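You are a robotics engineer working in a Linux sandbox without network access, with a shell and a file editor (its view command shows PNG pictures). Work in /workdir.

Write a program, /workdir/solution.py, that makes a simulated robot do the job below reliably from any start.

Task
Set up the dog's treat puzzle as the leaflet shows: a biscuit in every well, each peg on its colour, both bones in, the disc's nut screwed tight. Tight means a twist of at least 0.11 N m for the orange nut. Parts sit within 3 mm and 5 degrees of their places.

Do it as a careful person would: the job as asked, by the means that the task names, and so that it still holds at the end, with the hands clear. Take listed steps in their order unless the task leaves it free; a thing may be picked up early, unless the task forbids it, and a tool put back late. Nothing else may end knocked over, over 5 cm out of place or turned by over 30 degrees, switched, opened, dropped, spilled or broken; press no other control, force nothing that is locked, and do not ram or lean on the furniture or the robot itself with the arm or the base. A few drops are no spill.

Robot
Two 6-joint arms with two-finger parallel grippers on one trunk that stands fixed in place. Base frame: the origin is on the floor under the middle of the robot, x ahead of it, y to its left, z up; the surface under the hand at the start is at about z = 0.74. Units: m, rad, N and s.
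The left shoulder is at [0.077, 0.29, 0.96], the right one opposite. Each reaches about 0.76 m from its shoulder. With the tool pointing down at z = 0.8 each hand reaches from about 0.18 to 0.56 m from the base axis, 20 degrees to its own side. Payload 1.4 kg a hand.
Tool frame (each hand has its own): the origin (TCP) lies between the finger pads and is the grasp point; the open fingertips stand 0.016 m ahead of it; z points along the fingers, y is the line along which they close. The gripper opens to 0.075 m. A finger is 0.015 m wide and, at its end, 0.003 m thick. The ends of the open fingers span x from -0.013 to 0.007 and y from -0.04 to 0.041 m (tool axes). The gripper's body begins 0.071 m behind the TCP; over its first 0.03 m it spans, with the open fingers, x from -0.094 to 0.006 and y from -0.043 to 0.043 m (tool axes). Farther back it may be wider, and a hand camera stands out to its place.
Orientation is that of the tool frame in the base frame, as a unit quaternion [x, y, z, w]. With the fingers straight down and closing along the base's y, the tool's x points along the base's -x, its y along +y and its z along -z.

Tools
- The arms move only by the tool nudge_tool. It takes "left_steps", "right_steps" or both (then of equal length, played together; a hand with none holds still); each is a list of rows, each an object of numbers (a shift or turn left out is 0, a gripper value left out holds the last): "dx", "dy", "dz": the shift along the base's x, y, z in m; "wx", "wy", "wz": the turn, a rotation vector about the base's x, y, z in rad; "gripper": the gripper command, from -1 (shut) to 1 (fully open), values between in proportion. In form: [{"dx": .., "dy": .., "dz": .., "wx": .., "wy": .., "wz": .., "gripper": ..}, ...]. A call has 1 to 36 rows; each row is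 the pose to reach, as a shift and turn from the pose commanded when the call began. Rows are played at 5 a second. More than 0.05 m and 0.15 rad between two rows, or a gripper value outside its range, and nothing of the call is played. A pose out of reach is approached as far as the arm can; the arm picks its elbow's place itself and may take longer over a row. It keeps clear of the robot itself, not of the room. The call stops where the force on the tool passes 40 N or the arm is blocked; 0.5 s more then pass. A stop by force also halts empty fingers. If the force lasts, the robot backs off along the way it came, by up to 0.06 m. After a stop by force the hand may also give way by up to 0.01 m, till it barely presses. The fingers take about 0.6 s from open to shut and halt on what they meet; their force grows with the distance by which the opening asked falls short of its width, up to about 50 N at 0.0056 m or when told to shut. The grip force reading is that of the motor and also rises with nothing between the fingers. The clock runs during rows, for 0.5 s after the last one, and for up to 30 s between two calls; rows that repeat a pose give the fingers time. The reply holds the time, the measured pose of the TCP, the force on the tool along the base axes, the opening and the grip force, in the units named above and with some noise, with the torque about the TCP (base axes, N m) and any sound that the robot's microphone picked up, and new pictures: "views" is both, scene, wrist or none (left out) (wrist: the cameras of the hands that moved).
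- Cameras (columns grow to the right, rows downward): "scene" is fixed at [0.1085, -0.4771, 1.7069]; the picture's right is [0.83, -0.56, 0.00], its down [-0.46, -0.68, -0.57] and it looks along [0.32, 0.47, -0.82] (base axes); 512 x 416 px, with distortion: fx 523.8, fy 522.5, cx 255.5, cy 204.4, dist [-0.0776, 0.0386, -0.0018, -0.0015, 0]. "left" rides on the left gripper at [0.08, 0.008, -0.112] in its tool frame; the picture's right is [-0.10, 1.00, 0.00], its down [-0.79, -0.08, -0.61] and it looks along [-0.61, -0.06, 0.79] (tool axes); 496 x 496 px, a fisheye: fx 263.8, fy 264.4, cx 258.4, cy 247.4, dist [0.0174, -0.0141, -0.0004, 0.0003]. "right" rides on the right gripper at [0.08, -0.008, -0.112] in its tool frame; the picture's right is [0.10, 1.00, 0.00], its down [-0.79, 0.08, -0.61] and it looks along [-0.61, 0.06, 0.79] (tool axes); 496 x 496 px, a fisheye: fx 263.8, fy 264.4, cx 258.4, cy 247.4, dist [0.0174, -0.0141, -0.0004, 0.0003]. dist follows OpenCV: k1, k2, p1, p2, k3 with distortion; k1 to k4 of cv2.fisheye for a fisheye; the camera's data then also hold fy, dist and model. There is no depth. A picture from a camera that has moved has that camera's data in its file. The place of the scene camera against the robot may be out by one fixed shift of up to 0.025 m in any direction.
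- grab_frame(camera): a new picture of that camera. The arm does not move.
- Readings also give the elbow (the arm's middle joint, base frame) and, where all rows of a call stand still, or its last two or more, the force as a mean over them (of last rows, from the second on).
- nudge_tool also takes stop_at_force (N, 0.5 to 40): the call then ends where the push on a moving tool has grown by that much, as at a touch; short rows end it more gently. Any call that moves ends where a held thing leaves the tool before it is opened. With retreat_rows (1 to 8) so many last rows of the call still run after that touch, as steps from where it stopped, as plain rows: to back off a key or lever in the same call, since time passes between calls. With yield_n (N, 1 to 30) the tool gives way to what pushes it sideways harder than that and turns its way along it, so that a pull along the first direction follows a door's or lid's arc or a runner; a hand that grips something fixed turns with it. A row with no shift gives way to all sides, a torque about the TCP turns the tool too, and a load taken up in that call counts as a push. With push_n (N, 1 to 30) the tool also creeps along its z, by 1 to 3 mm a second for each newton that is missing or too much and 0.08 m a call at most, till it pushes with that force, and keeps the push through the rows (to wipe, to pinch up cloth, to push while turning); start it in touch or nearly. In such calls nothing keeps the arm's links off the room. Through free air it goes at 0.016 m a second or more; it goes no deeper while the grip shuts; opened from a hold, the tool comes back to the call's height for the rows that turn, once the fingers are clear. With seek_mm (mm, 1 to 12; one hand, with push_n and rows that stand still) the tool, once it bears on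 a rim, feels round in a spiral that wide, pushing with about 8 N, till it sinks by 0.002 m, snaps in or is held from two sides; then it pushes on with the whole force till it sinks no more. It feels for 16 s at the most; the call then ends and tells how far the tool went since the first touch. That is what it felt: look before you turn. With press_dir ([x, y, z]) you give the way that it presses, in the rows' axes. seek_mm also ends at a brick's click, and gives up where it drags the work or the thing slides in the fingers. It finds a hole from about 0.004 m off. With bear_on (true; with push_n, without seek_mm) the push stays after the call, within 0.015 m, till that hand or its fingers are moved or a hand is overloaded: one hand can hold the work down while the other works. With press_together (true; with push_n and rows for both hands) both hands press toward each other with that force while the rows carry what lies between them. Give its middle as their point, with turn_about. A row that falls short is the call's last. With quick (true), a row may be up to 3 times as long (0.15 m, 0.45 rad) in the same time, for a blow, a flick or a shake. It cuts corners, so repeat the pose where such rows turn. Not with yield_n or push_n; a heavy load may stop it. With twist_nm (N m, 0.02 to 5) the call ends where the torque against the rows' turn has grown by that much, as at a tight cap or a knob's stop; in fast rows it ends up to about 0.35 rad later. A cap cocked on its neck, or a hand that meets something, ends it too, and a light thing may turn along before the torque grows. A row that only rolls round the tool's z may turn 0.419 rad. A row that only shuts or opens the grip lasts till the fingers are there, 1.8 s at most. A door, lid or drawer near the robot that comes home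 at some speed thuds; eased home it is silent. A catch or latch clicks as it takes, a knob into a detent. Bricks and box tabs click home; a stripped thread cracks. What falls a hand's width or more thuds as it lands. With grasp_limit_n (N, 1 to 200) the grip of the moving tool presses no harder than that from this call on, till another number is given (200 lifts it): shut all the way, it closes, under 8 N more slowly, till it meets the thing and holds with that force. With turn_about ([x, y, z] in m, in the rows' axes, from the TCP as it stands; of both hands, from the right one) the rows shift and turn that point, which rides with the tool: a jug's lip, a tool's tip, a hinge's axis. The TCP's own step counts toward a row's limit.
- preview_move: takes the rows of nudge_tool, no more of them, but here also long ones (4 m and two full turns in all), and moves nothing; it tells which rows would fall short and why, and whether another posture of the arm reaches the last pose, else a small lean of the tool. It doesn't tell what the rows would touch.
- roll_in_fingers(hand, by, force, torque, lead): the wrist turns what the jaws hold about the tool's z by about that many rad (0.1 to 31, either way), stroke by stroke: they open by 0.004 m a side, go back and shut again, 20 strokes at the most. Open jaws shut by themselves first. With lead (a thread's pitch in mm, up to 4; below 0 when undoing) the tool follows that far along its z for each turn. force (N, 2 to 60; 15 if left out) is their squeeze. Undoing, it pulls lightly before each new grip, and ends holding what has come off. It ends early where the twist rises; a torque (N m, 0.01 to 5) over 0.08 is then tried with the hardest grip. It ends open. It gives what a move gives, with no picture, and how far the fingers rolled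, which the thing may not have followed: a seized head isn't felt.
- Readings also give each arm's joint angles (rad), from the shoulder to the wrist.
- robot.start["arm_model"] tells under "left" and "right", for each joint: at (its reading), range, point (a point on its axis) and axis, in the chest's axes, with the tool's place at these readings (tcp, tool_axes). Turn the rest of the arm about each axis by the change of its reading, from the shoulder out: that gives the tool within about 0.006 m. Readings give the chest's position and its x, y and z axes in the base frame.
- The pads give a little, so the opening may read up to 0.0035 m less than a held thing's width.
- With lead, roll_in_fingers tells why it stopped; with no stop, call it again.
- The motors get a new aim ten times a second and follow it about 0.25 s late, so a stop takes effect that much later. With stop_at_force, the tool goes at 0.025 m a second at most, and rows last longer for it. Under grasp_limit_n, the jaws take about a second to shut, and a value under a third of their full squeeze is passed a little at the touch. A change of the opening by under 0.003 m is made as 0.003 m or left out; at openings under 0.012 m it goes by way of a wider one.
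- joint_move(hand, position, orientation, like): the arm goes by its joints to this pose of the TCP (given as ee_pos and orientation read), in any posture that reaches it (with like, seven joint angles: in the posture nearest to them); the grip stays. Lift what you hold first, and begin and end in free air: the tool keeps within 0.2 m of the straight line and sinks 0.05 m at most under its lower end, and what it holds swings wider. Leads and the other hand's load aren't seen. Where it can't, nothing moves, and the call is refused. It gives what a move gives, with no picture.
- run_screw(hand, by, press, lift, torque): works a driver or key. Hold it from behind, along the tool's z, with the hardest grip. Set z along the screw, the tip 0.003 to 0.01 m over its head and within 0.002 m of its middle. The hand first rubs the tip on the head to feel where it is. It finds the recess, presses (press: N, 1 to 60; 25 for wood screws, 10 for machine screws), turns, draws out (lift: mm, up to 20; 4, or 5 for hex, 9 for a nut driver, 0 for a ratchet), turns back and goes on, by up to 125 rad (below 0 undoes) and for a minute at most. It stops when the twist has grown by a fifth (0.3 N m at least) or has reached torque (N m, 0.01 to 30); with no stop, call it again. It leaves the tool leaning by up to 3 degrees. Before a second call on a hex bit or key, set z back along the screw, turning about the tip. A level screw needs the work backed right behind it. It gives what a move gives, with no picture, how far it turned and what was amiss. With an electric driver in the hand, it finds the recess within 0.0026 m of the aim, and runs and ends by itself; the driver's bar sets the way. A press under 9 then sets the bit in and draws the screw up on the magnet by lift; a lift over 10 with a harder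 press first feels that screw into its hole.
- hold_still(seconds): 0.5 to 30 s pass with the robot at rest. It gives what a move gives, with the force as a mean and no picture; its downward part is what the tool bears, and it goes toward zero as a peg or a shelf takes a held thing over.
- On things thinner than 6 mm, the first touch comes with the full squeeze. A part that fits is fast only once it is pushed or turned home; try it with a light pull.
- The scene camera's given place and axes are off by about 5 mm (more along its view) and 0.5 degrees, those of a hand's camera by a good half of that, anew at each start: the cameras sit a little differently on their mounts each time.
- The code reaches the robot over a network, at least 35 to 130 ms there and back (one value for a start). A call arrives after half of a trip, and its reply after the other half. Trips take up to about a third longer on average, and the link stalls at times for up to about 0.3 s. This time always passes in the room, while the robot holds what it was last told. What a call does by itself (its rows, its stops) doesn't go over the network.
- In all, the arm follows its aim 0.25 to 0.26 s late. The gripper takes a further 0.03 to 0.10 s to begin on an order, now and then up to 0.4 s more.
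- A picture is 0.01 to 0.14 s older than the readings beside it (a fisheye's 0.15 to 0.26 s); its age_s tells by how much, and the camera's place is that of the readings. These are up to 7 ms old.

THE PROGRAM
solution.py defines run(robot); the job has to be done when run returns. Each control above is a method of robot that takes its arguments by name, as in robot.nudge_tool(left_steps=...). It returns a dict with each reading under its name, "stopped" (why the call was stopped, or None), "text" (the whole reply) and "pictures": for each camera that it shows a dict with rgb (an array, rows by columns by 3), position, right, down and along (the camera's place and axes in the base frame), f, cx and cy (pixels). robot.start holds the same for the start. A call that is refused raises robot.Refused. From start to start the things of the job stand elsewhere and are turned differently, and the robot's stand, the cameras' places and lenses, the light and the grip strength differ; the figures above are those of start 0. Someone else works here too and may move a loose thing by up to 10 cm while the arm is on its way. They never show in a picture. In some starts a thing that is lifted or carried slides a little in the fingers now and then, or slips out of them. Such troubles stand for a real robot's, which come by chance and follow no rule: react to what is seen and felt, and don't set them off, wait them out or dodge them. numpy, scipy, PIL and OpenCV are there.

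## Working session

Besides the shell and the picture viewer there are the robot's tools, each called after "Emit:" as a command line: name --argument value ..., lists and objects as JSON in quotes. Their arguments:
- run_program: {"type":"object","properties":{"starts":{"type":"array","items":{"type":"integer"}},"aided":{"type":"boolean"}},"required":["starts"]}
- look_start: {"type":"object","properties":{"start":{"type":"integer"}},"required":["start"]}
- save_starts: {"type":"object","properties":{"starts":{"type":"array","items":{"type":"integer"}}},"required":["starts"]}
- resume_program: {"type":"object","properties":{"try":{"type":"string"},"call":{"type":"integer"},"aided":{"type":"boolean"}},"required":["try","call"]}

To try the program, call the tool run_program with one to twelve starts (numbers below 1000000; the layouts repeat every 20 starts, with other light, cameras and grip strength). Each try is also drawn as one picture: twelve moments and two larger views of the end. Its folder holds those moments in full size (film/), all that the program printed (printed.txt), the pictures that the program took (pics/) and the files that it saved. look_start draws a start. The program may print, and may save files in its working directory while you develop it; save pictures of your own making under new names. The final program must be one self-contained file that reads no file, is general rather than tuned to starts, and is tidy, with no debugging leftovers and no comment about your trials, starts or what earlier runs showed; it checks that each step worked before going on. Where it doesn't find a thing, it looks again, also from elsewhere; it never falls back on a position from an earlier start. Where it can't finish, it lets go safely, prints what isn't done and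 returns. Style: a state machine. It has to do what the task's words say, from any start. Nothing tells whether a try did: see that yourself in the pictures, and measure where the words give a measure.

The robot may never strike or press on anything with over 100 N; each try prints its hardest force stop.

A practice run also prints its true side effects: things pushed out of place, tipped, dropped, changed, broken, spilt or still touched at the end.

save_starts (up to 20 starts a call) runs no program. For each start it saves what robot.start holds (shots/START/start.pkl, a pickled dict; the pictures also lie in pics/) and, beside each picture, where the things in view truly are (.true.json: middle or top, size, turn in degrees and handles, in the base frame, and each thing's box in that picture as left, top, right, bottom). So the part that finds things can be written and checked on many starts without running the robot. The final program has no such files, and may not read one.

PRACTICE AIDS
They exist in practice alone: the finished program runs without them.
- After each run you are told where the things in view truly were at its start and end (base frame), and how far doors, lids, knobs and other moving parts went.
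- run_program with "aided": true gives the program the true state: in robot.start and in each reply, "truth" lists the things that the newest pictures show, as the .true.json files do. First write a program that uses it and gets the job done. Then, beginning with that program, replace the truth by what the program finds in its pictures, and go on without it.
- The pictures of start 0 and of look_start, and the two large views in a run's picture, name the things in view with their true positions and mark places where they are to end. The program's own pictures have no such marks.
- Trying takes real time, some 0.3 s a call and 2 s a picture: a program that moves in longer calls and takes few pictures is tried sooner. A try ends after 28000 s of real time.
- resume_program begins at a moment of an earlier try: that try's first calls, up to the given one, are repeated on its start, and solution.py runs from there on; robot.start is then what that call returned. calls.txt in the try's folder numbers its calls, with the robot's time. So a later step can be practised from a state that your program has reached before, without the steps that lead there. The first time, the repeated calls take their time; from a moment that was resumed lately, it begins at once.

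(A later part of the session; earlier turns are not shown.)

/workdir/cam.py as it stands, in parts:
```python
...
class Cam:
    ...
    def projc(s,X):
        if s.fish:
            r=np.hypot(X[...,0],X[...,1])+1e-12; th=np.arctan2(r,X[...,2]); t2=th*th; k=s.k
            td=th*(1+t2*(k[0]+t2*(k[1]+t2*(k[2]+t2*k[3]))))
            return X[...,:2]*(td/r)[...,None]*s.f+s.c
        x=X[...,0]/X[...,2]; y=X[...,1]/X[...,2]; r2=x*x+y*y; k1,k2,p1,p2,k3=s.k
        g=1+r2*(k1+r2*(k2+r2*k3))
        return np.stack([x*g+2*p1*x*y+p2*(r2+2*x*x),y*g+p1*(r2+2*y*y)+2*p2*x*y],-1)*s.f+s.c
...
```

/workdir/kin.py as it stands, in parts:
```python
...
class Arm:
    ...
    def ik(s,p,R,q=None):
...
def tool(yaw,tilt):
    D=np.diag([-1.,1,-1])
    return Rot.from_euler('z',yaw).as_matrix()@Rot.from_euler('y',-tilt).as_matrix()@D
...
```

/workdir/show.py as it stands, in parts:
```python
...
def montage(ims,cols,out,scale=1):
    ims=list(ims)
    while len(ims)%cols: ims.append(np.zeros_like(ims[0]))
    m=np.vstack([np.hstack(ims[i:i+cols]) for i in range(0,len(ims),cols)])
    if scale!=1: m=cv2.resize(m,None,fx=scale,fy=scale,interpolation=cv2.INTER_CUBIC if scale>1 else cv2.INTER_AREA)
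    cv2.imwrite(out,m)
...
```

View /workdir/tmp/a.png

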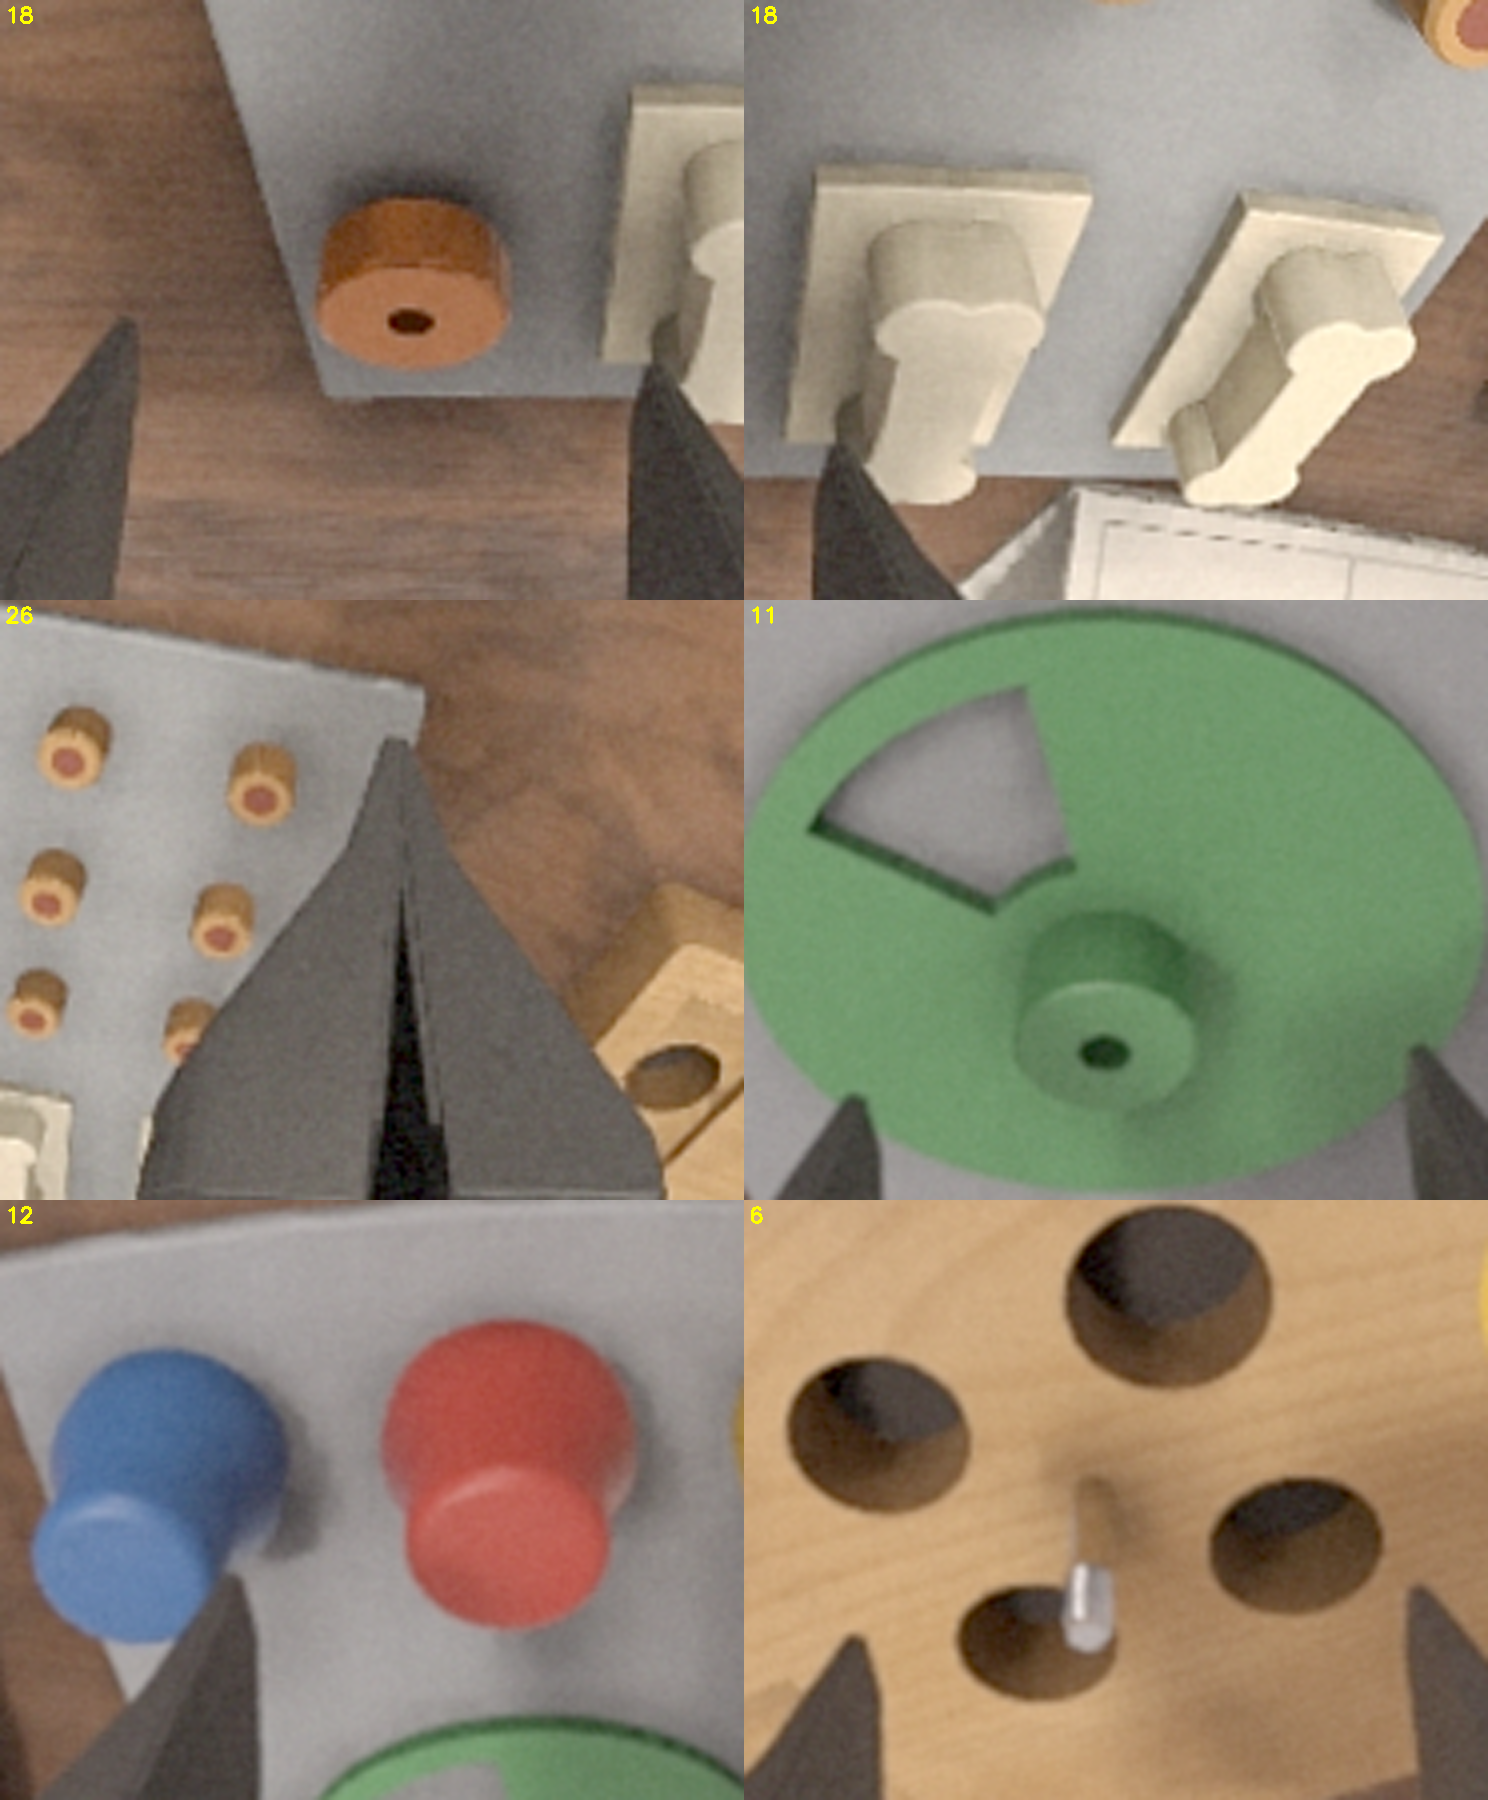

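```bash
cd /workdir; cat > edge.py <<'EOF'
import numpy as np, cv2
from cam import *
def sample(img,uv):
    uv=uv.astype(np.float32); sh=uv.shape[:-1]
    uv=uv.reshape(sh[0],-1,2)
    return cv2.remap(img,uv[...,0],uv[...,1],cv2.INTER_LINEAR,borderMode=cv2.BORDER_REPLICATE).reshape(sh+img.shape[2:])
def find_edges(img,uv,n,cue,reach):
    s=np.arange(-reach-3,reach+3.01,0.5); t=np.stack([-n[:,1],n[:,0]],-1)
    prof=sum(sample(img,uv[:,None]+s[None,:,None]*n[:,None]+k*t[:,None]) for k in (-0.8,0,0.8))/3
    lg=np.log(prof+12)
    step=(lg[:,6:]+lg[:,5:-1]+lg[:,4:-2]-lg[:,2:-4]-lg[:,1:-5]-lg[:,:-6])[:,3:-3]/3
    sc=np.einsum('nsc,nc->ns',step,cue); ss=s[6:-6]
    k=np.argmax(sc*(1-0.4*(ss/(reach+1e-9))**2),1); i=np.arange(len(uv))
    strength=sc[i,k]
    win=prof[i[:,None],k[:,None]+np.arange(13)]
    d=win[:,9:12].mean(1)-win[:,1:4].mean(1); d/=np.linalg.norm(d,axis=1,keepdims=True)+1e-9
    g=np.einsum('nsc,nc->ns',np.diff(win,axis=1),d); x=np.arange(12)*0.5-2.75
    c=np.zeros(len(uv))
    for _ in range(4):
        w=np.maximum(g,0)*np.exp(-0.5*((x-c[:,None])/1.2)**2); c=(w*x).sum(1)/(w.sum(1)+1e-9)
    return ss[k]+c,strength
def circle(c,r,n):
    a=(np.arange(n)+0.5)*2*np.pi/n; o=np.stack([np.cos(a),np.sin(a),0*a],-1)
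    return np.array(c)+r*o,o
def seg(a,b,o,n):
    f=(np.arange(n)[:,None]+0.5)/n
    return np.array(a)*(1-f)+np.array(b)*f,np.tile(np.array(o,float),(n,1))
def rect(c,hx,hy,n,m=0.003):
    c=np.array(c); parts=[seg(c+[sx*hx,-hy+m,0],c+[sx*hx,hy-m,0],[sx,0,0],n) for sx in (1,-1)]+[seg(c+[-hx+m,sy*hy,0],c+[hx-m,sy*hy,0],[0,sy,0],n) for sy in (1,-1)]
    return np.vstack([p[0] for p in parts]),np.vstack([p[1] for p in parts])
def normals(cam,Xc,Oc,Zc):
    uv=cam.projc(Xc); t=cam.projc(Xc+1e-4*np.cross(Zc,Oc))-uv; o=cam.projc(Xc+1e-4*Oc)-uv
    n=np.stack([t[:,1],-t[:,0]],-1); n/=np.linalg.norm(n,axis=1,keepdims=True)
    return uv,n*np.sign((n*o).sum(1))[:,None]
EOF
cat > geo1.py <<'EOF'
from edge import *; from show import *
from scipy.optimize import least_squares
L=pickle.load(open('runs/002_start0/log.pkl','rb'))
ids=[1,2,3,5,6,7,21,20,12]
cams={i:Cam(list(L[i]['pictures'].values())[0]) for i in ids}
G=dict(px=0.07,py=0.113,ro=0.031,ri=0.0245,cw=0.031,cy=0.0,rw=0.0175,bx=0.054,by=-0.112,hx=0.04,hy=0.024,bd=0.006,pd=0.01,rwp=0.0175,rwb=0.0175)
keys=list(G)
def model(g):
    M=[]
    dark=np.ones(3)/3
    M.append(rect([0,0,0],0.11,0.15,30,0.012)+(-dark,'out'))
    for sx in (1,-1):
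        for sy in (1,-1): M.append(circle([sx*g['cw'],g['cy']+sy*g['cw'],0],g['rw'],36)+(dark,'cw'))
        M.append(circle([sx*g['bx'],g['by'],-g['bd']],g['rwb'],36)+(dark,'bw'))
        M.append(rect([sx*g['bx'],g['by'],0],g['hx'],g['hy'],12)+(dark,'rec'))
    for k,c in zip((1,0,-1),([.5,0,-.5],[-.25,-.25,.5],[-.5,.5,0])):
        M.append(circle([k*g['px'],g['py'],0],g['ro'],48)+(np.array(c),'ro'))
        M.append(circle([k*g['px'],g['py'],0],g['ri'],48)+(-np.array(c),'ri'))
        M.append(circle([k*g['px'],g['py'],-g['pd']],g['rwp'],36)+(dark,'pw'))
    return np.vstack([m[0] for m in M]),np.vstack([m[1] for m in M]),np.vstack([np.tile(m[2],(len(m[0]),1)) for m in M]),np.concatenate([[m[3]]*len(m[0]) for m in M])
B=np.array([0.53,0.085,0.778])
def toc(c,x,P,vec=False):
    R=Rot.from_rotvec(x[3:]).as_matrix()@c.R
    return P@R if vec else (P+B-c.t-x[:3])@R
mask=np.zeros((496,496),np.uint8)
cv2.fillPoly(mask,[np.array([(194,205),(180,210),(88,335),(140,400),(190,496),(350,496),(400,400),(445,335),(338,200),(320,200),(325,335),(200,335)])],1)
yy,xx=np.mgrid[:496,:496]; mask[np.hypot(xx-258,yy-247)>275]=1; mask[:6]=1;mask[-6:]=1;mask[:,:6]=1;mask[:,-6:]=1
X={i:np.zeros(6) for i in ids}
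def meas(i,reach,g,use=None):
    P,O,cue,tag=model(g); c=cams[i]
    Xc=toc(c,X[i],P); uv,n=normals(c,Xc,toc(c,X[i],O,True),toc(c,X[i],np.array([0,0,1.]),True))
    m=mask if i<14 else np.roll(mask[:,::-1],10,1)
    ok=sample(m,uv[:,None])[:,0]==0
    ctr=c.t+X[i][:3]-B; 
    for t,key,d,test in(('bw','bd',0,0),('pw','pd',0,0)):
        Q=P+(ctr-P)*(-P[:,2]/(ctr[2]-P[:,2]))[:,None]
        if t=='pw': vis=np.min([np.hypot(Q[:,0]-k*g['px'],Q[:,1]-g['py']) for k in(1,0,-1)],0)<g['ri']-0.002
        else: vis=(abs(Q[:,1]-g['by'])<g['hy']-0.002)
        ok&=(tag!=t)|vis
    off,st=find_edges(c.rgb.astype(np.float32),uv,n,cue,reach)
    ok&=st>0.08
    if use: ok&=np.isin(tag,use)
    return ok,(uv+off[:,None]*n)[ok],n[ok]
for i in ids:
    for reach in (14,14,10,8,5,3):
        ok,e,n=meas(i,reach,G,['out','cw','bw','ro']); P=model(G)[0][ok]
        X[i]=least_squares(lambda x:np.r_[((cams[i].projc(toc(cams[i],x,P))-e)*n).sum(1),x*30],X[i],loss='cauchy',f_scale=reach/5).x
for reach in (4,3,2,2):
    D={i:meas(i,reach,G) for i in ids}
    def f(v):
        g=dict(zip(keys,v[:len(keys)])); P=model(g)[0]; out=[]
        for j,i in enumerate(ids):
            ok,e,n=D[i]; x=v[len(keys)+6*j:][:6]; out.append(((cams[i].projc(toc(cams[i],x,P[ok]))-e)*n).sum(1))
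        return np.concatenate(out)
    r=least_squares(f,np.r_[[G[k] for k in keys],np.concatenate([X[i] for i in ids])],loss='cauchy',f_scale=0.4,x_scale=1e-3)
    G=dict(zip(keys,r.x)); X={i:r.x[len(keys)+6*j:][:6] for j,i in enumerate(ids)}
    print({k:round(v*1000,2) for k,v in G.items()},np.median(abs(r.fun)))
ims=[]
tag=model(G)[3]
for i in ids:
    ok,e,n=D[i]; uv=cams[i].projc(toc(cams[i],X[i],model(G)[0][ok])); res=((uv-e)*n).sum(1)
    h='left' if i<14 else 'right'; tcp=np.array(L[i][h+'_ee_pos']); dR=Rot.from_rotvec(X[i][3:])
    print(i,ok.sum(),'cam',X[i][:3]*1000,'rot',np.degrees(X[i][3:]),'tcp',1000*(dR.apply(tcp-cams[i].t)+cams[i].t+X[i][:3]-tcp),{t:round(float(np.median(res[tag[ok]==t])),2) for t in sorted(set(tag[ok].tolist()))})
    im=cv2.resize(cams[i].rgb[:,:,::-1],None,fx=2,fy=2,interpolation=cv2.INTER_CUBIC)
    for p,q in zip(uv,res): cv2.circle(im,tuple(np.round((p*2+0.5)*8).astype(int)),8,(0,255,0) if abs(q)<0.5 else (255,0,255),-1,cv2.LINE_AA,3)
    ims.append(lab(im[:700],i))
montage([ims[k] for k in (0,4,5,6)],2,'tmp/a.png',0.8)
pickle.dump(X,open('tmp/X002.pkl','wb'))
EOF
python3 geo1.py
```

```text
{'px': np.float64(68.13), 'py': np.float64(110.23), 'ro': np.float64(31.38), 'ri': np.float64(24.23), 'cw': np.float64(30.05), 'cy': np.float64(0.02), 'rw': np.float64(17.63), 'bx': np.float64(52.01), 'by': np.float64(-110.14), 'hx': np.float64(40.05), 'hy': np.float64(23.91), 'bd': np.float64(5.94), 'pd': np.float64(6.23), 'rwp': np.float64(17.57), 'rwb': np.float64(17.55)} 0.1312535151367746
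{'px': np.float64(68.11), 'py': np.float64(110.21), 'ro': np.float64(31.4), 'ri': np.float64(24.26), 'cw': np.float64(30.05), 'cy': np.float64(0.01), 'rw': np.float64(17.64), 'bx': np.float64(52.0), 'by': np.float64(-110.13), 'hx': np.float64(40.06), 'hy': np.float64(23.92), 'bd': np.float64(5.92), 'pd': np.float64(6.32), 'rwp': np.float64(17.72), 'rwb': np.float64(17.59)} 0.12942267781115985
{'px': np.float64(68.13), 'py': np.float64(110.21), 'ro': np.float64(31.41), 'ri': np.float64(24.26), 'cw': np.float64(30.05), 'cy': np.float64(0.01), 'rw': np.float64(17.64), 'bx': np.float64(52.0), 'by': np.float64(-110.13), 'hx': np.float64(40.06), 'hy': np.float64(23.92), 'bd': np.float64(5.92), 'pd': np.float64(6.32), 'rwp': np.float64(17.71), 'rwb': np.float64(17.59)} 0.1272053754709575
{'px': np.float64(68.12), 'py': np.float64(110.21), 'ro': np.float64(31.41), 'ri': np.float64(24.26), 'cw': np.float64(30.05), 'cy': np.float64(0.01), 'rw': np.float64(17.64), 'bx': np.float64(52.0), 'by': np.float64(-110.13), 'hx': np.float64(40.06), 'hy': np.float64(23.92), 'bd': np.float64(5.92), 'pd': np.float64(6.31), 'rwp': np.float64(17.72), 'rwb': np.float64(17.6)} 0.12702018006097932
1 796 cam [ 4.8219  0.2033 -1.1989] rot [0.1029 1.3745 2.0658] tcp [ 3.8652  4.9247 -4.2927] {'bw': 0.14, 'cw': 0.12, 'out': -0.04, 'pw': 0.02, 'rec': 0.01, 'ri': 0.25, 'ro': -0.05}
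2 651 cam [ 2.969  -1.3168 -0.4694] rot [-0.5548  1.965   1.3819] tcp [ 2.9758  1.6659 -4.7077] {'bw': 0.06, 'cw': -0.01, 'out': 0.07, 'pw': 0.0, 'rec': 0.08, 'ri': 0.14, 'ro': -0.02}
3 711 cam [ 4.4959 -2.0918  0.0711] rot [1.0319 1.369  2.6747] tcp [ 3.482   3.4434 -2.3708] {'bw': 0.1, 'cw': 0.09, 'out': 0.02, 'pw': -0.01, 'rec': -0.06, 'ri': 0.02, 'ro': -0.04}
5 460 cam [ 6.0387 -2.1462  0.3305] rot [1.0349 1.0867 2.6563] tcp [ 4.5314  2.5629 -1.0088] {'bw': 0.1, 'cw': 0.02, 'out': -0.07, 'pw': 0.05, 'rec': 0.09, 'ri': -0.12, 'ro': 0.03}
6 701 cam [ 3.6287 -1.0424  0.25  ] rot [0.4326 1.9648 2.6072] tcp [ 2.6388  3.7881 -3.2261] {'bw': 0.02, 'cw': -0.08, 'out': 0.05, 'pw': -0.03, 'rec': 0.02, 'ri': -0.18, 'ro': -0.03}
7 567 cam [ 1.3884  1.7102 -3.3001] rot [1.519  1.6341 2.7175] tcp [ 0.9626  7.8048 -6.7268] {'bw': -0.01, 'cw': -0.01, 'out': 0.02, 'pw': -0.01, 'rec': 0.0, 'ri': 0.06, 'ro': 0.03}
21 341 cam [ 4.4075 -9.7213  5.7204] rot [-1.5717  2.0775  0.6973] tcp [  0.0563 -11.5667   1.4106] {'bw': -0.24, 'cw': -0.13, 'out': 0.06, 'pw': -0.05, 'rec': -0.02, 'ri': 0.11, 'ro': -0.01}
20 296 cam [ 6.8668 -9.5156  5.7447] rot [-1.5664  1.6328  0.4126] tcp [  3.2949 -12.1417   2.5766] {'bw': -0.11, 'cw': -0.05, 'out': 0.02, 'rec': -0.15, 'ri': 0.14, 'ro': -0.07}
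12 458 cam [ 5.4618 -3.5035  0.7767] rot [-1.2848  1.4581  2.8102] tcp [ 2.3383 -1.0235 -1.938 ] {'cw': 0.17, 'out': -0.21, 'pw': 0.01, 'ri': 0.28, 'ro': -0.01}
```

View /workdir/tmp/a.png

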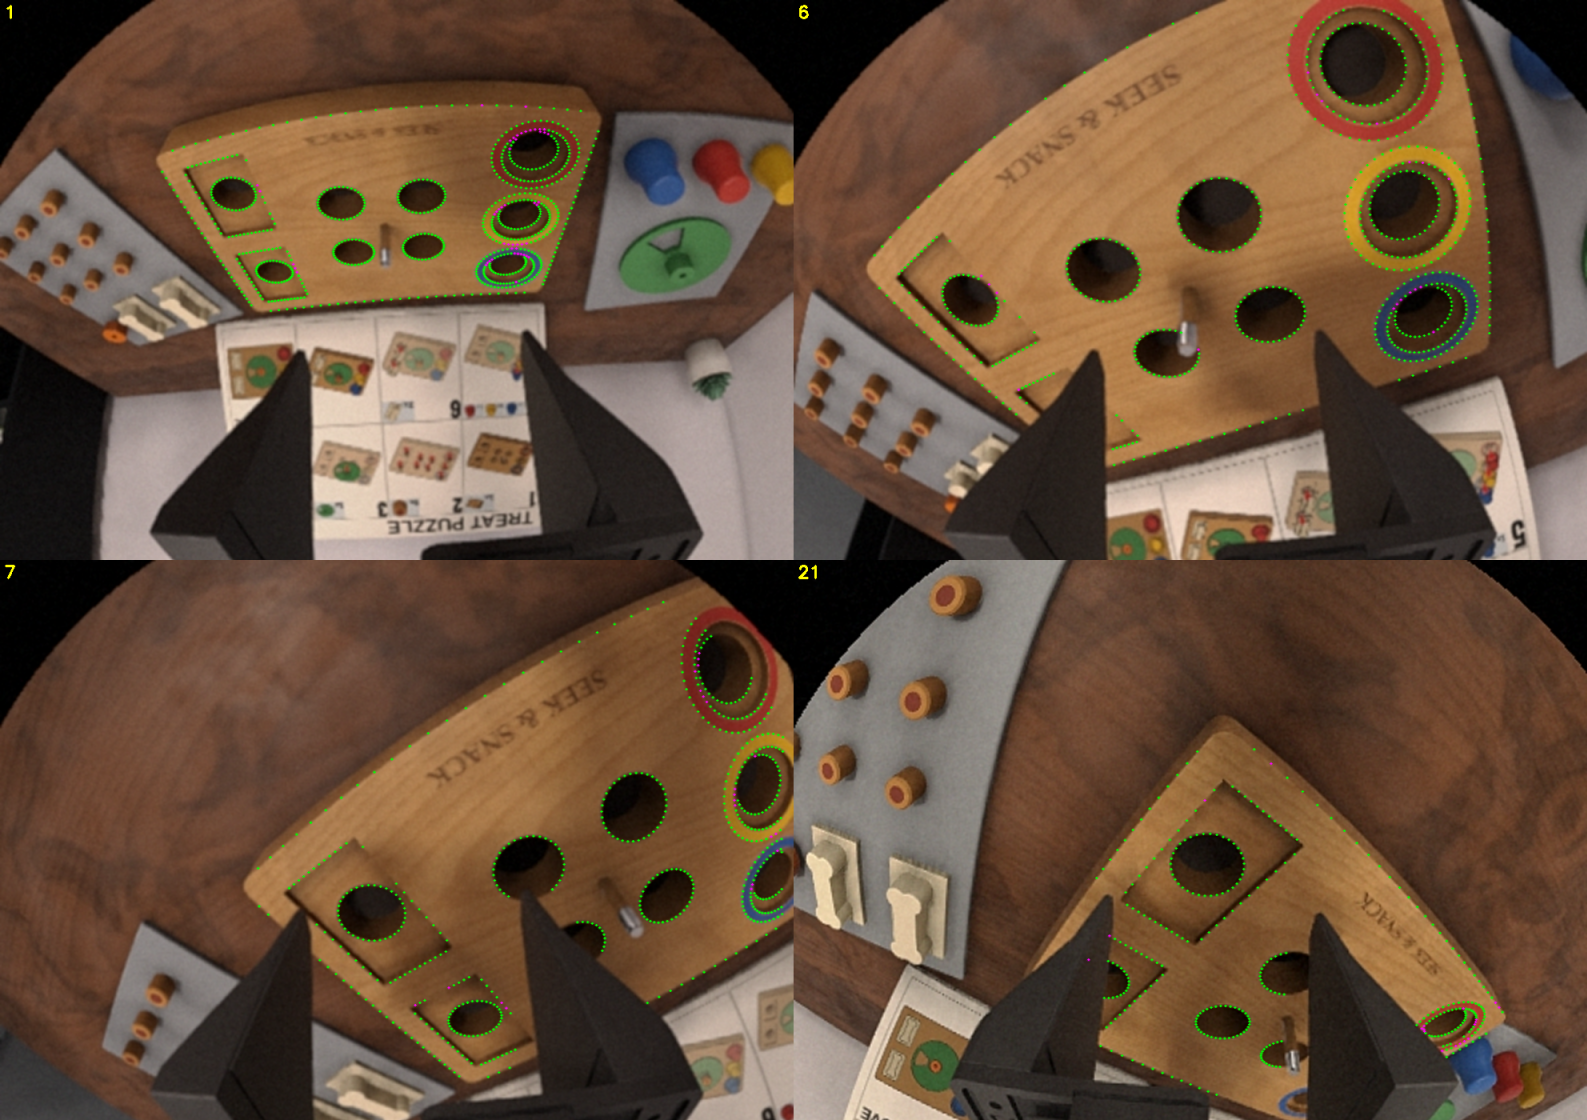

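```bash
cd /workdir; { sed -n '1,/^if __name__/p' kin.py | head -n -1; cat <<'EOF'
class B:
    def __init__(s,robot):
        s.r=robot; s.last=robot.start; s.log=[dict(robot.start)]
        s.arm={h:Arm(robot.start['arm_model'][h]) for h in ('left','right')}
        s.cmd={h:s.pose(h) for h in s.arm}
    def pose(s,h):
        return np.array(s.last[h+'_ee_pos']),Rot.from_quat(s.last[h+'_orientation']).as_matrix()
    def go(s,h,p,R,grip=None,views='none',hold=2,tag=''):
        p0,R0=s.cmd[h]; d=np.array(p)-p0; w=Rot.from_matrix(R@R0.T).as_rotvec()
        n=int(max(1,np.ceil(np.linalg.norm(d)/0.03),np.ceil(np.linalg.norm(w)/0.12)))
        rows=[]
        for k in list(range(1,n+1))+[n]*hold:
            f=k/n; r=dict(zip(['dx','dy','dz','wx','wy','wz'],map(float,np.r_[d*f,w*f])))
            if grip is not None: r['gripper']=grip
            rows.append(r)
        kw={h+'_steps':rows}
        if views!='none': kw['views']=views
        s.last=s.r.nudge_tool(**kw); s.cmd[h]=(np.array(p),R)
        s.log.append(dict(s.last,hand=h,cmd=s.cmd[h],tag=tag))
        if 'reach' in s.last['text'] or s.last['stopped']: print(len(s.log)-1,s.last['stopped'],[l for l in s.last['text'].split('\n') if 'reach' in l])
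def run(robot):
    b=B(robot); D=np.radians; rng=np.random.default_rng(1)
    for h,box,park in (('left',((0.36,-0.02,0.855),(0.58,0.26,0.93)),(0.3,0.35,0.93)),('right',((0.36,-0.12,0.855),(0.58,0.13,0.93)),(0.3,-0.35,0.93))):
        a=b.arm[h]; k=0
        b.go(h,(0.35,0.1 if h=='left' else -0.1,0.92),tool(0,D(10)))
        while k<22:
            p=rng.uniform(*box); az=np.arctan2(p[1]-a.p[0][1],p[0]-0.06)
            R=tool(az+D(rng.uniform(-35,35)),D(rng.uniform(0,40)))
            p0,R0=b.cmd[h]; w=Rot.from_matrix(R@R0.T).as_rotvec(); ok=True
            for f in (1,0.75,0.5,0.25):
                q,e=a.ik(p0+(p-p0)*f,Rot.from_rotvec(w*f).as_matrix()@R0)
                ok=ok and e<1e-4 and q[3]<1.4 and q[2]>0.3
            if not ok: continue
            b.go(h,p,R,views='wrist',tag='cal'); k+=1
        p=np.array([0.5,0.09 if h=='left' else 0.0,0.87]); R=tool(D(-24 if h=='left' else 33),D(20))
        b.go(h,p,R,views='wrist',tag='cal')
        for ax in range(3):
            for i,d in enumerate([1,2,3,4,5,6,5,4,3,2,1,0,-1,-2,-3,-4,-5,-6,-3,0]):
                b.go(h,p+np.eye(3)[ax]*d*0.001,R,hold=0,tag=f'step{ax}',views='wrist' if i in(5,17) else 'none')
        for g in (0.3,-0.4,-1,1):
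            b.go(h,p,R,grip=g,hold=3,views='wrist',tag='grip')
        b.go(h,park,tool(0,D(10)))
    pickle.dump(b.log,open('log.pkl','wb'))
EOF
} > solution.py
```

```text
(no output)
```

Emit:
run_program --starts '[0,1,2,3]'

```text
start 0: the program ran to its end; ended at 238 s after 178 calls; force stops 0; side effects: none; picture: runs/003_start0/film.png
truly, at the start (base frame, m): treat puzzle base middle [0.53, 0.085, 0.779], turned -90.0 degrees; dog biscuit middle [0.437, -0.2, 0.757], turned -168.0 degrees; dog biscuit middle [0.449, -0.255, 0.757], turned -128.0 degrees; dog biscuit middle [0.46, -0.31, 0.757], turned -88.0 degrees; dog biscuit middle [0.49, -0.192, 0.757], turned -48.0 degrees; dog biscuit middle [0.501, -0.247, 0.757], turned -8.0 degrees; dog biscuit middle [0.513, -0.302, 0.757], turned 32.0 degrees; dog biscuit middle [0.542, -0.184, 0.757], turned 72.0 degrees; dog biscuit middle [0.554, -0.239, 0.757], turned 112.0 degrees; dog biscuit middle [0.565, -0.293, 0.757], turned 152.0 degrees; red peg middle [0.462, 0.368, 0.769], turned -168.0 degrees; yellow peg middle [0.449, 0.433, 0.769], turned -168.0 degrees; blue peg middle [0.476, 0.303, 0.769], turned -168.0 degrees; bone lid middle [0.632, -0.154, 0.76], turned -78.0 degrees; bone lid middle [0.647, -0.228, 0.76], turned -78.0 degrees; green disc middle [0.609, 0.399, 0.761], turned -138.0 degrees
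truly, at the end (base frame, m): treat puzzle base middle [0.53, 0.085, 0.779], turned -90.0 degrees; dog biscuit middle [0.437, -0.2, 0.757], turned -168.0 degrees; dog biscuit middle [0.449, -0.255, 0.757], turned -128.0 degrees; dog biscuit middle [0.46, -0.31, 0.757], turned -88.0 degrees; dog biscuit middle [0.49, -0.192, 0.757], turned -48.0 degrees; dog biscuit middle [0.501, -0.247, 0.757], turned -8.0 degrees; dog biscuit middle [0.513, -0.302, 0.757], turned 32.0 degrees; dog biscuit middle [0.542, -0.184, 0.757], turned 72.0 degrees; dog biscuit middle [0.554, -0.239, 0.757], turned 112.0 degrees; dog biscuit middle [0.565, -0.293, 0.757], turned 152.0 degrees; red peg middle [0.462, 0.368, 0.769], turned -168.0 degrees; yellow peg middle [0.449, 0.433, 0.769], turned -168.0 degrees; blue peg middle [0.476, 0.303, 0.769], turned -168.0 degrees; bone lid middle [0.632, -0.154, 0.76], turned -78.0 degrees; bone lid middle [0.647, -0.228, 0.76], turned -78.0 degrees; green disc middle [0.609, 0.399, 0.761], turned -138.0 degrees

start 1: the program ran to its end; ended at 224 s after 178 calls; force stops 0; side effects: none; picture: runs/003_start1/film.png
truly, at the start (base frame, m): treat puzzle base middle [0.53, 0.085, 0.779], turned -90.0 degrees; dog biscuit middle [0.44, -0.223, 0.757], turned -164.0 degrees; dog biscuit middle [0.455, -0.276, 0.757], turned -124.0 degrees; dog biscuit middle [0.47, -0.33, 0.757], turned -84.0 degrees; dog biscuit middle [0.492, -0.211, 0.757], turned -44.0 degrees; dog biscuit middle [0.507, -0.265, 0.757], turned -4.0 degrees; dog biscuit middle [0.522, -0.319, 0.757], turned 36.0 degrees; dog biscuit middle [0.544, -0.2, 0.757], turned 76.0 degrees; dog biscuit middle [0.559, -0.254, 0.757], turned 116.0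 degrees; dog biscuit middle [0.574, -0.308, 0.757], turned 156.0 degrees; red peg middle [0.462, 0.368, 0.769], turned -168.0 degrees; yellow peg middle [0.449, 0.433, 0.769], turned -168.0 degrees; blue peg middle [0.476, 0.303, 0.769], turned -168.0 degrees; bone lid middle [0.632, -0.165, 0.76], turned -74.0 degrees; bone lid middle [0.652, -0.237, 0.76], turned -74.0 degrees; green disc middle [0.609, 0.399, 0.761], turned -138.0 degrees
truly, at the end (base frame, m): treat puzzle base middle [0.53, 0.085, 0.779], turned -90.0 degrees; dog biscuit middle [0.44, -0.223, 0.757], turned -164.0 degrees; dog biscuit middle [0.455, -0.276, 0.757], turned -124.0 degrees; dog biscuit middle [0.47, -0.33, 0.757], turned -84.0 degrees; dog biscuit middle [0.492, -0.211, 0.757], turned -44.0 degrees; dog biscuit middle [0.507, -0.265, 0.757], turned -4.0 degrees; dog biscuit middle [0.522, -0.319, 0.757], turned 36.0 degrees; dog biscuit middle [0.544, -0.2, 0.757], turned 76.0 degrees; dog biscuit middle [0.559, -0.254, 0.757], turned 116.0 degrees; dog biscuit middle [0.574, -0.308, 0.757], turned 156.0 degrees; red peg middle [0.462, 0.368, 0.769], turned -168.0 degrees; yellow peg middle [0.449, 0.433, 0.769], turned -168.0 degrees; blue peg middle [0.476, 0.303, 0.769], turned -168.0 degrees; bone lid middle [0.632, -0.165, 0.76], turned -74.0 degrees; bone lid middle [0.652, -0.237, 0.76], turned -74.0 degrees; green disc middle [0.609, 0.399, 0.761], turned -138.0 degrees

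start 2: the program ran to its end; ended at 219 s after 178 calls; force stops 0; side effects: none; picture: runs/003_start2/film.png
truly, at the start (base frame, m): treat puzzle base middle [0.53, 0.085, 0.779], turned -90.0 degrees; dog biscuit middle [0.439, -0.2, 0.757], turned -166.0 degrees; dog biscuit middle [0.453, -0.254, 0.757], turned -126.0 degrees; dog biscuit middle [0.467, -0.309, 0.757], turned -86.0 degrees; dog biscuit middle [0.491, -0.19, 0.757], turned -46.0 degrees; dog biscuit middle [0.505, -0.244, 0.757], turned -6.0 degrees; dog biscuit middle [0.519, -0.298, 0.757], turned 34.0 degrees; dog biscuit middle [0.543, -0.18, 0.757], turned 74.0 degrees; dog biscuit middle [0.557, -0.234, 0.757], turned 114.0 degrees; dog biscuit middle [0.571, -0.288, 0.757], turned 154.0 degrees; red peg middle [0.462, 0.368, 0.769], turned -168.0 degrees; yellow peg middle [0.449, 0.433, 0.769], turned -168.0 degrees; blue peg middle [0.476, 0.303, 0.769], turned -168.0 degrees; bone lid middle [0.632, -0.147, 0.76], turned -76.0 degrees; bone lid middle [0.651, -0.219, 0.76], turned -76.0 degrees; green disc middle [0.609, 0.399, 0.761], turned -138.0 degrees
truly, at the end (base frame, m): treat puzzle base middle [0.53, 0.085, 0.779], turned -90.0 degrees; dog biscuit middle [0.439, -0.2, 0.757], turned -166.0 degrees; dog biscuit middle [0.453, -0.254, 0.757], turned -126.0 degrees; dog biscuit middle [0.467, -0.309, 0.757], turned -86.0 degrees; dog biscuit middle [0.491, -0.19, 0.757], turned -46.0 degrees; dog biscuit middle [0.505, -0.244, 0.757], turned -6.0 degrees; dog biscuit middle [0.519, -0.298, 0.757], turned 34.0 degrees; dog biscuit middle [0.543, -0.18, 0.757], turned 74.0 degrees; dog biscuit middle [0.557, -0.234, 0.757], turned 114.0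 degrees; dog biscuit middle [0.571, -0.288, 0.757], turned 154.0 degrees; red peg middle [0.462, 0.368, 0.769], turned -168.0 degrees; yellow peg middle [0.449, 0.433, 0.769], turned -168.0 degrees; blue peg middle [0.476, 0.303, 0.769], turned -168.0 degrees; bone lid middle [0.632, -0.147, 0.76], turned -76.0 degrees; bone lid middle [0.651, -0.219, 0.76], turned -76.0 degrees; green disc middle [0.609, 0.399, 0.761], turned -138.0 degrees

start 3: the program ran to its end; ended at 219 s after 178 calls; force stops 0; side effects: none; picture: runs/003_start3/film.png
truly, at the start (base frame, m): treat puzzle base middle [0.53, 0.085, 0.779], turned -90.0 degrees; dog biscuit middle [0.435, -0.201, 0.757], turned -166.0 degrees; dog biscuit middle [0.448, -0.255, 0.757], turned -126.0 degrees; dog biscuit middle [0.461, -0.309, 0.757], turned -86.0 degrees; dog biscuit middle [0.487, -0.191, 0.757], turned -46.0 degrees; dog biscuit middle [0.5, -0.245, 0.757], turned -6.0 degrees; dog biscuit middle [0.514, -0.3, 0.757], turned 34.0 degrees; dog biscuit middle [0.539, -0.181, 0.757], turned 74.0 degrees; dog biscuit middle [0.552, -0.235, 0.757], turned 114.0 degrees; dog biscuit middle [0.566, -0.29, 0.757], turned 154.0 degrees; red peg middle [0.462, 0.368, 0.769], turned -168.0 degrees; yellow peg middle [0.449, 0.433, 0.769], turned -168.0 degrees; blue peg middle [0.476, 0.303, 0.769], turned -168.0 degrees; bone lid middle [0.628, -0.149, 0.76], turned -76.0 degrees; bone lid middle [0.646, -0.222, 0.76], turned -76.0 degrees; green disc middle [0.609, 0.399, 0.761], turned -138.0 degrees
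truly, at the end (base frame, m): treat puzzle base middle [0.53, 0.085, 0.779], turned -90.0 degrees; dog biscuit middle [0.435, -0.201, 0.757], turned -166.0 degrees; dog biscuit middle [0.448, -0.255, 0.757], turned -126.0 degrees; dog biscuit middle [0.461, -0.309, 0.757], turned -86.0 degrees; dog biscuit middle [0.487, -0.191, 0.757], turned -46.0 degrees; dog biscuit middle [0.5, -0.245, 0.757], turned -6.0 degrees; dog biscuit middle [0.514, -0.3, 0.757], turned 34.0 degrees; dog biscuit middle [0.539, -0.181, 0.757], turned 74.0 degrees; dog biscuit middle [0.552, -0.235, 0.757], turned 114.0 degrees; dog biscuit middle [0.566, -0.29, 0.757], turned 154.0 degrees; red peg middle [0.462, 0.368, 0.769], turned -168.0 degrees; yellow peg middle [0.449, 0.433, 0.769], turned -168.0 degrees; blue peg middle [0.476, 0.303, 0.769], turned -168.0 degrees; bone lid middle [0.628, -0.149, 0.76], turned -76.0 degrees; bone lid middle [0.646, -0.222, 0.76], turned -76.0 degrees; green disc middle [0.609, 0.399, 0.761], turned -138.0 degrees
```

```bash
cd /workdir; ls runs
```

```text
002_start0
003_start0
003_start1
003_start2
003_start3
```

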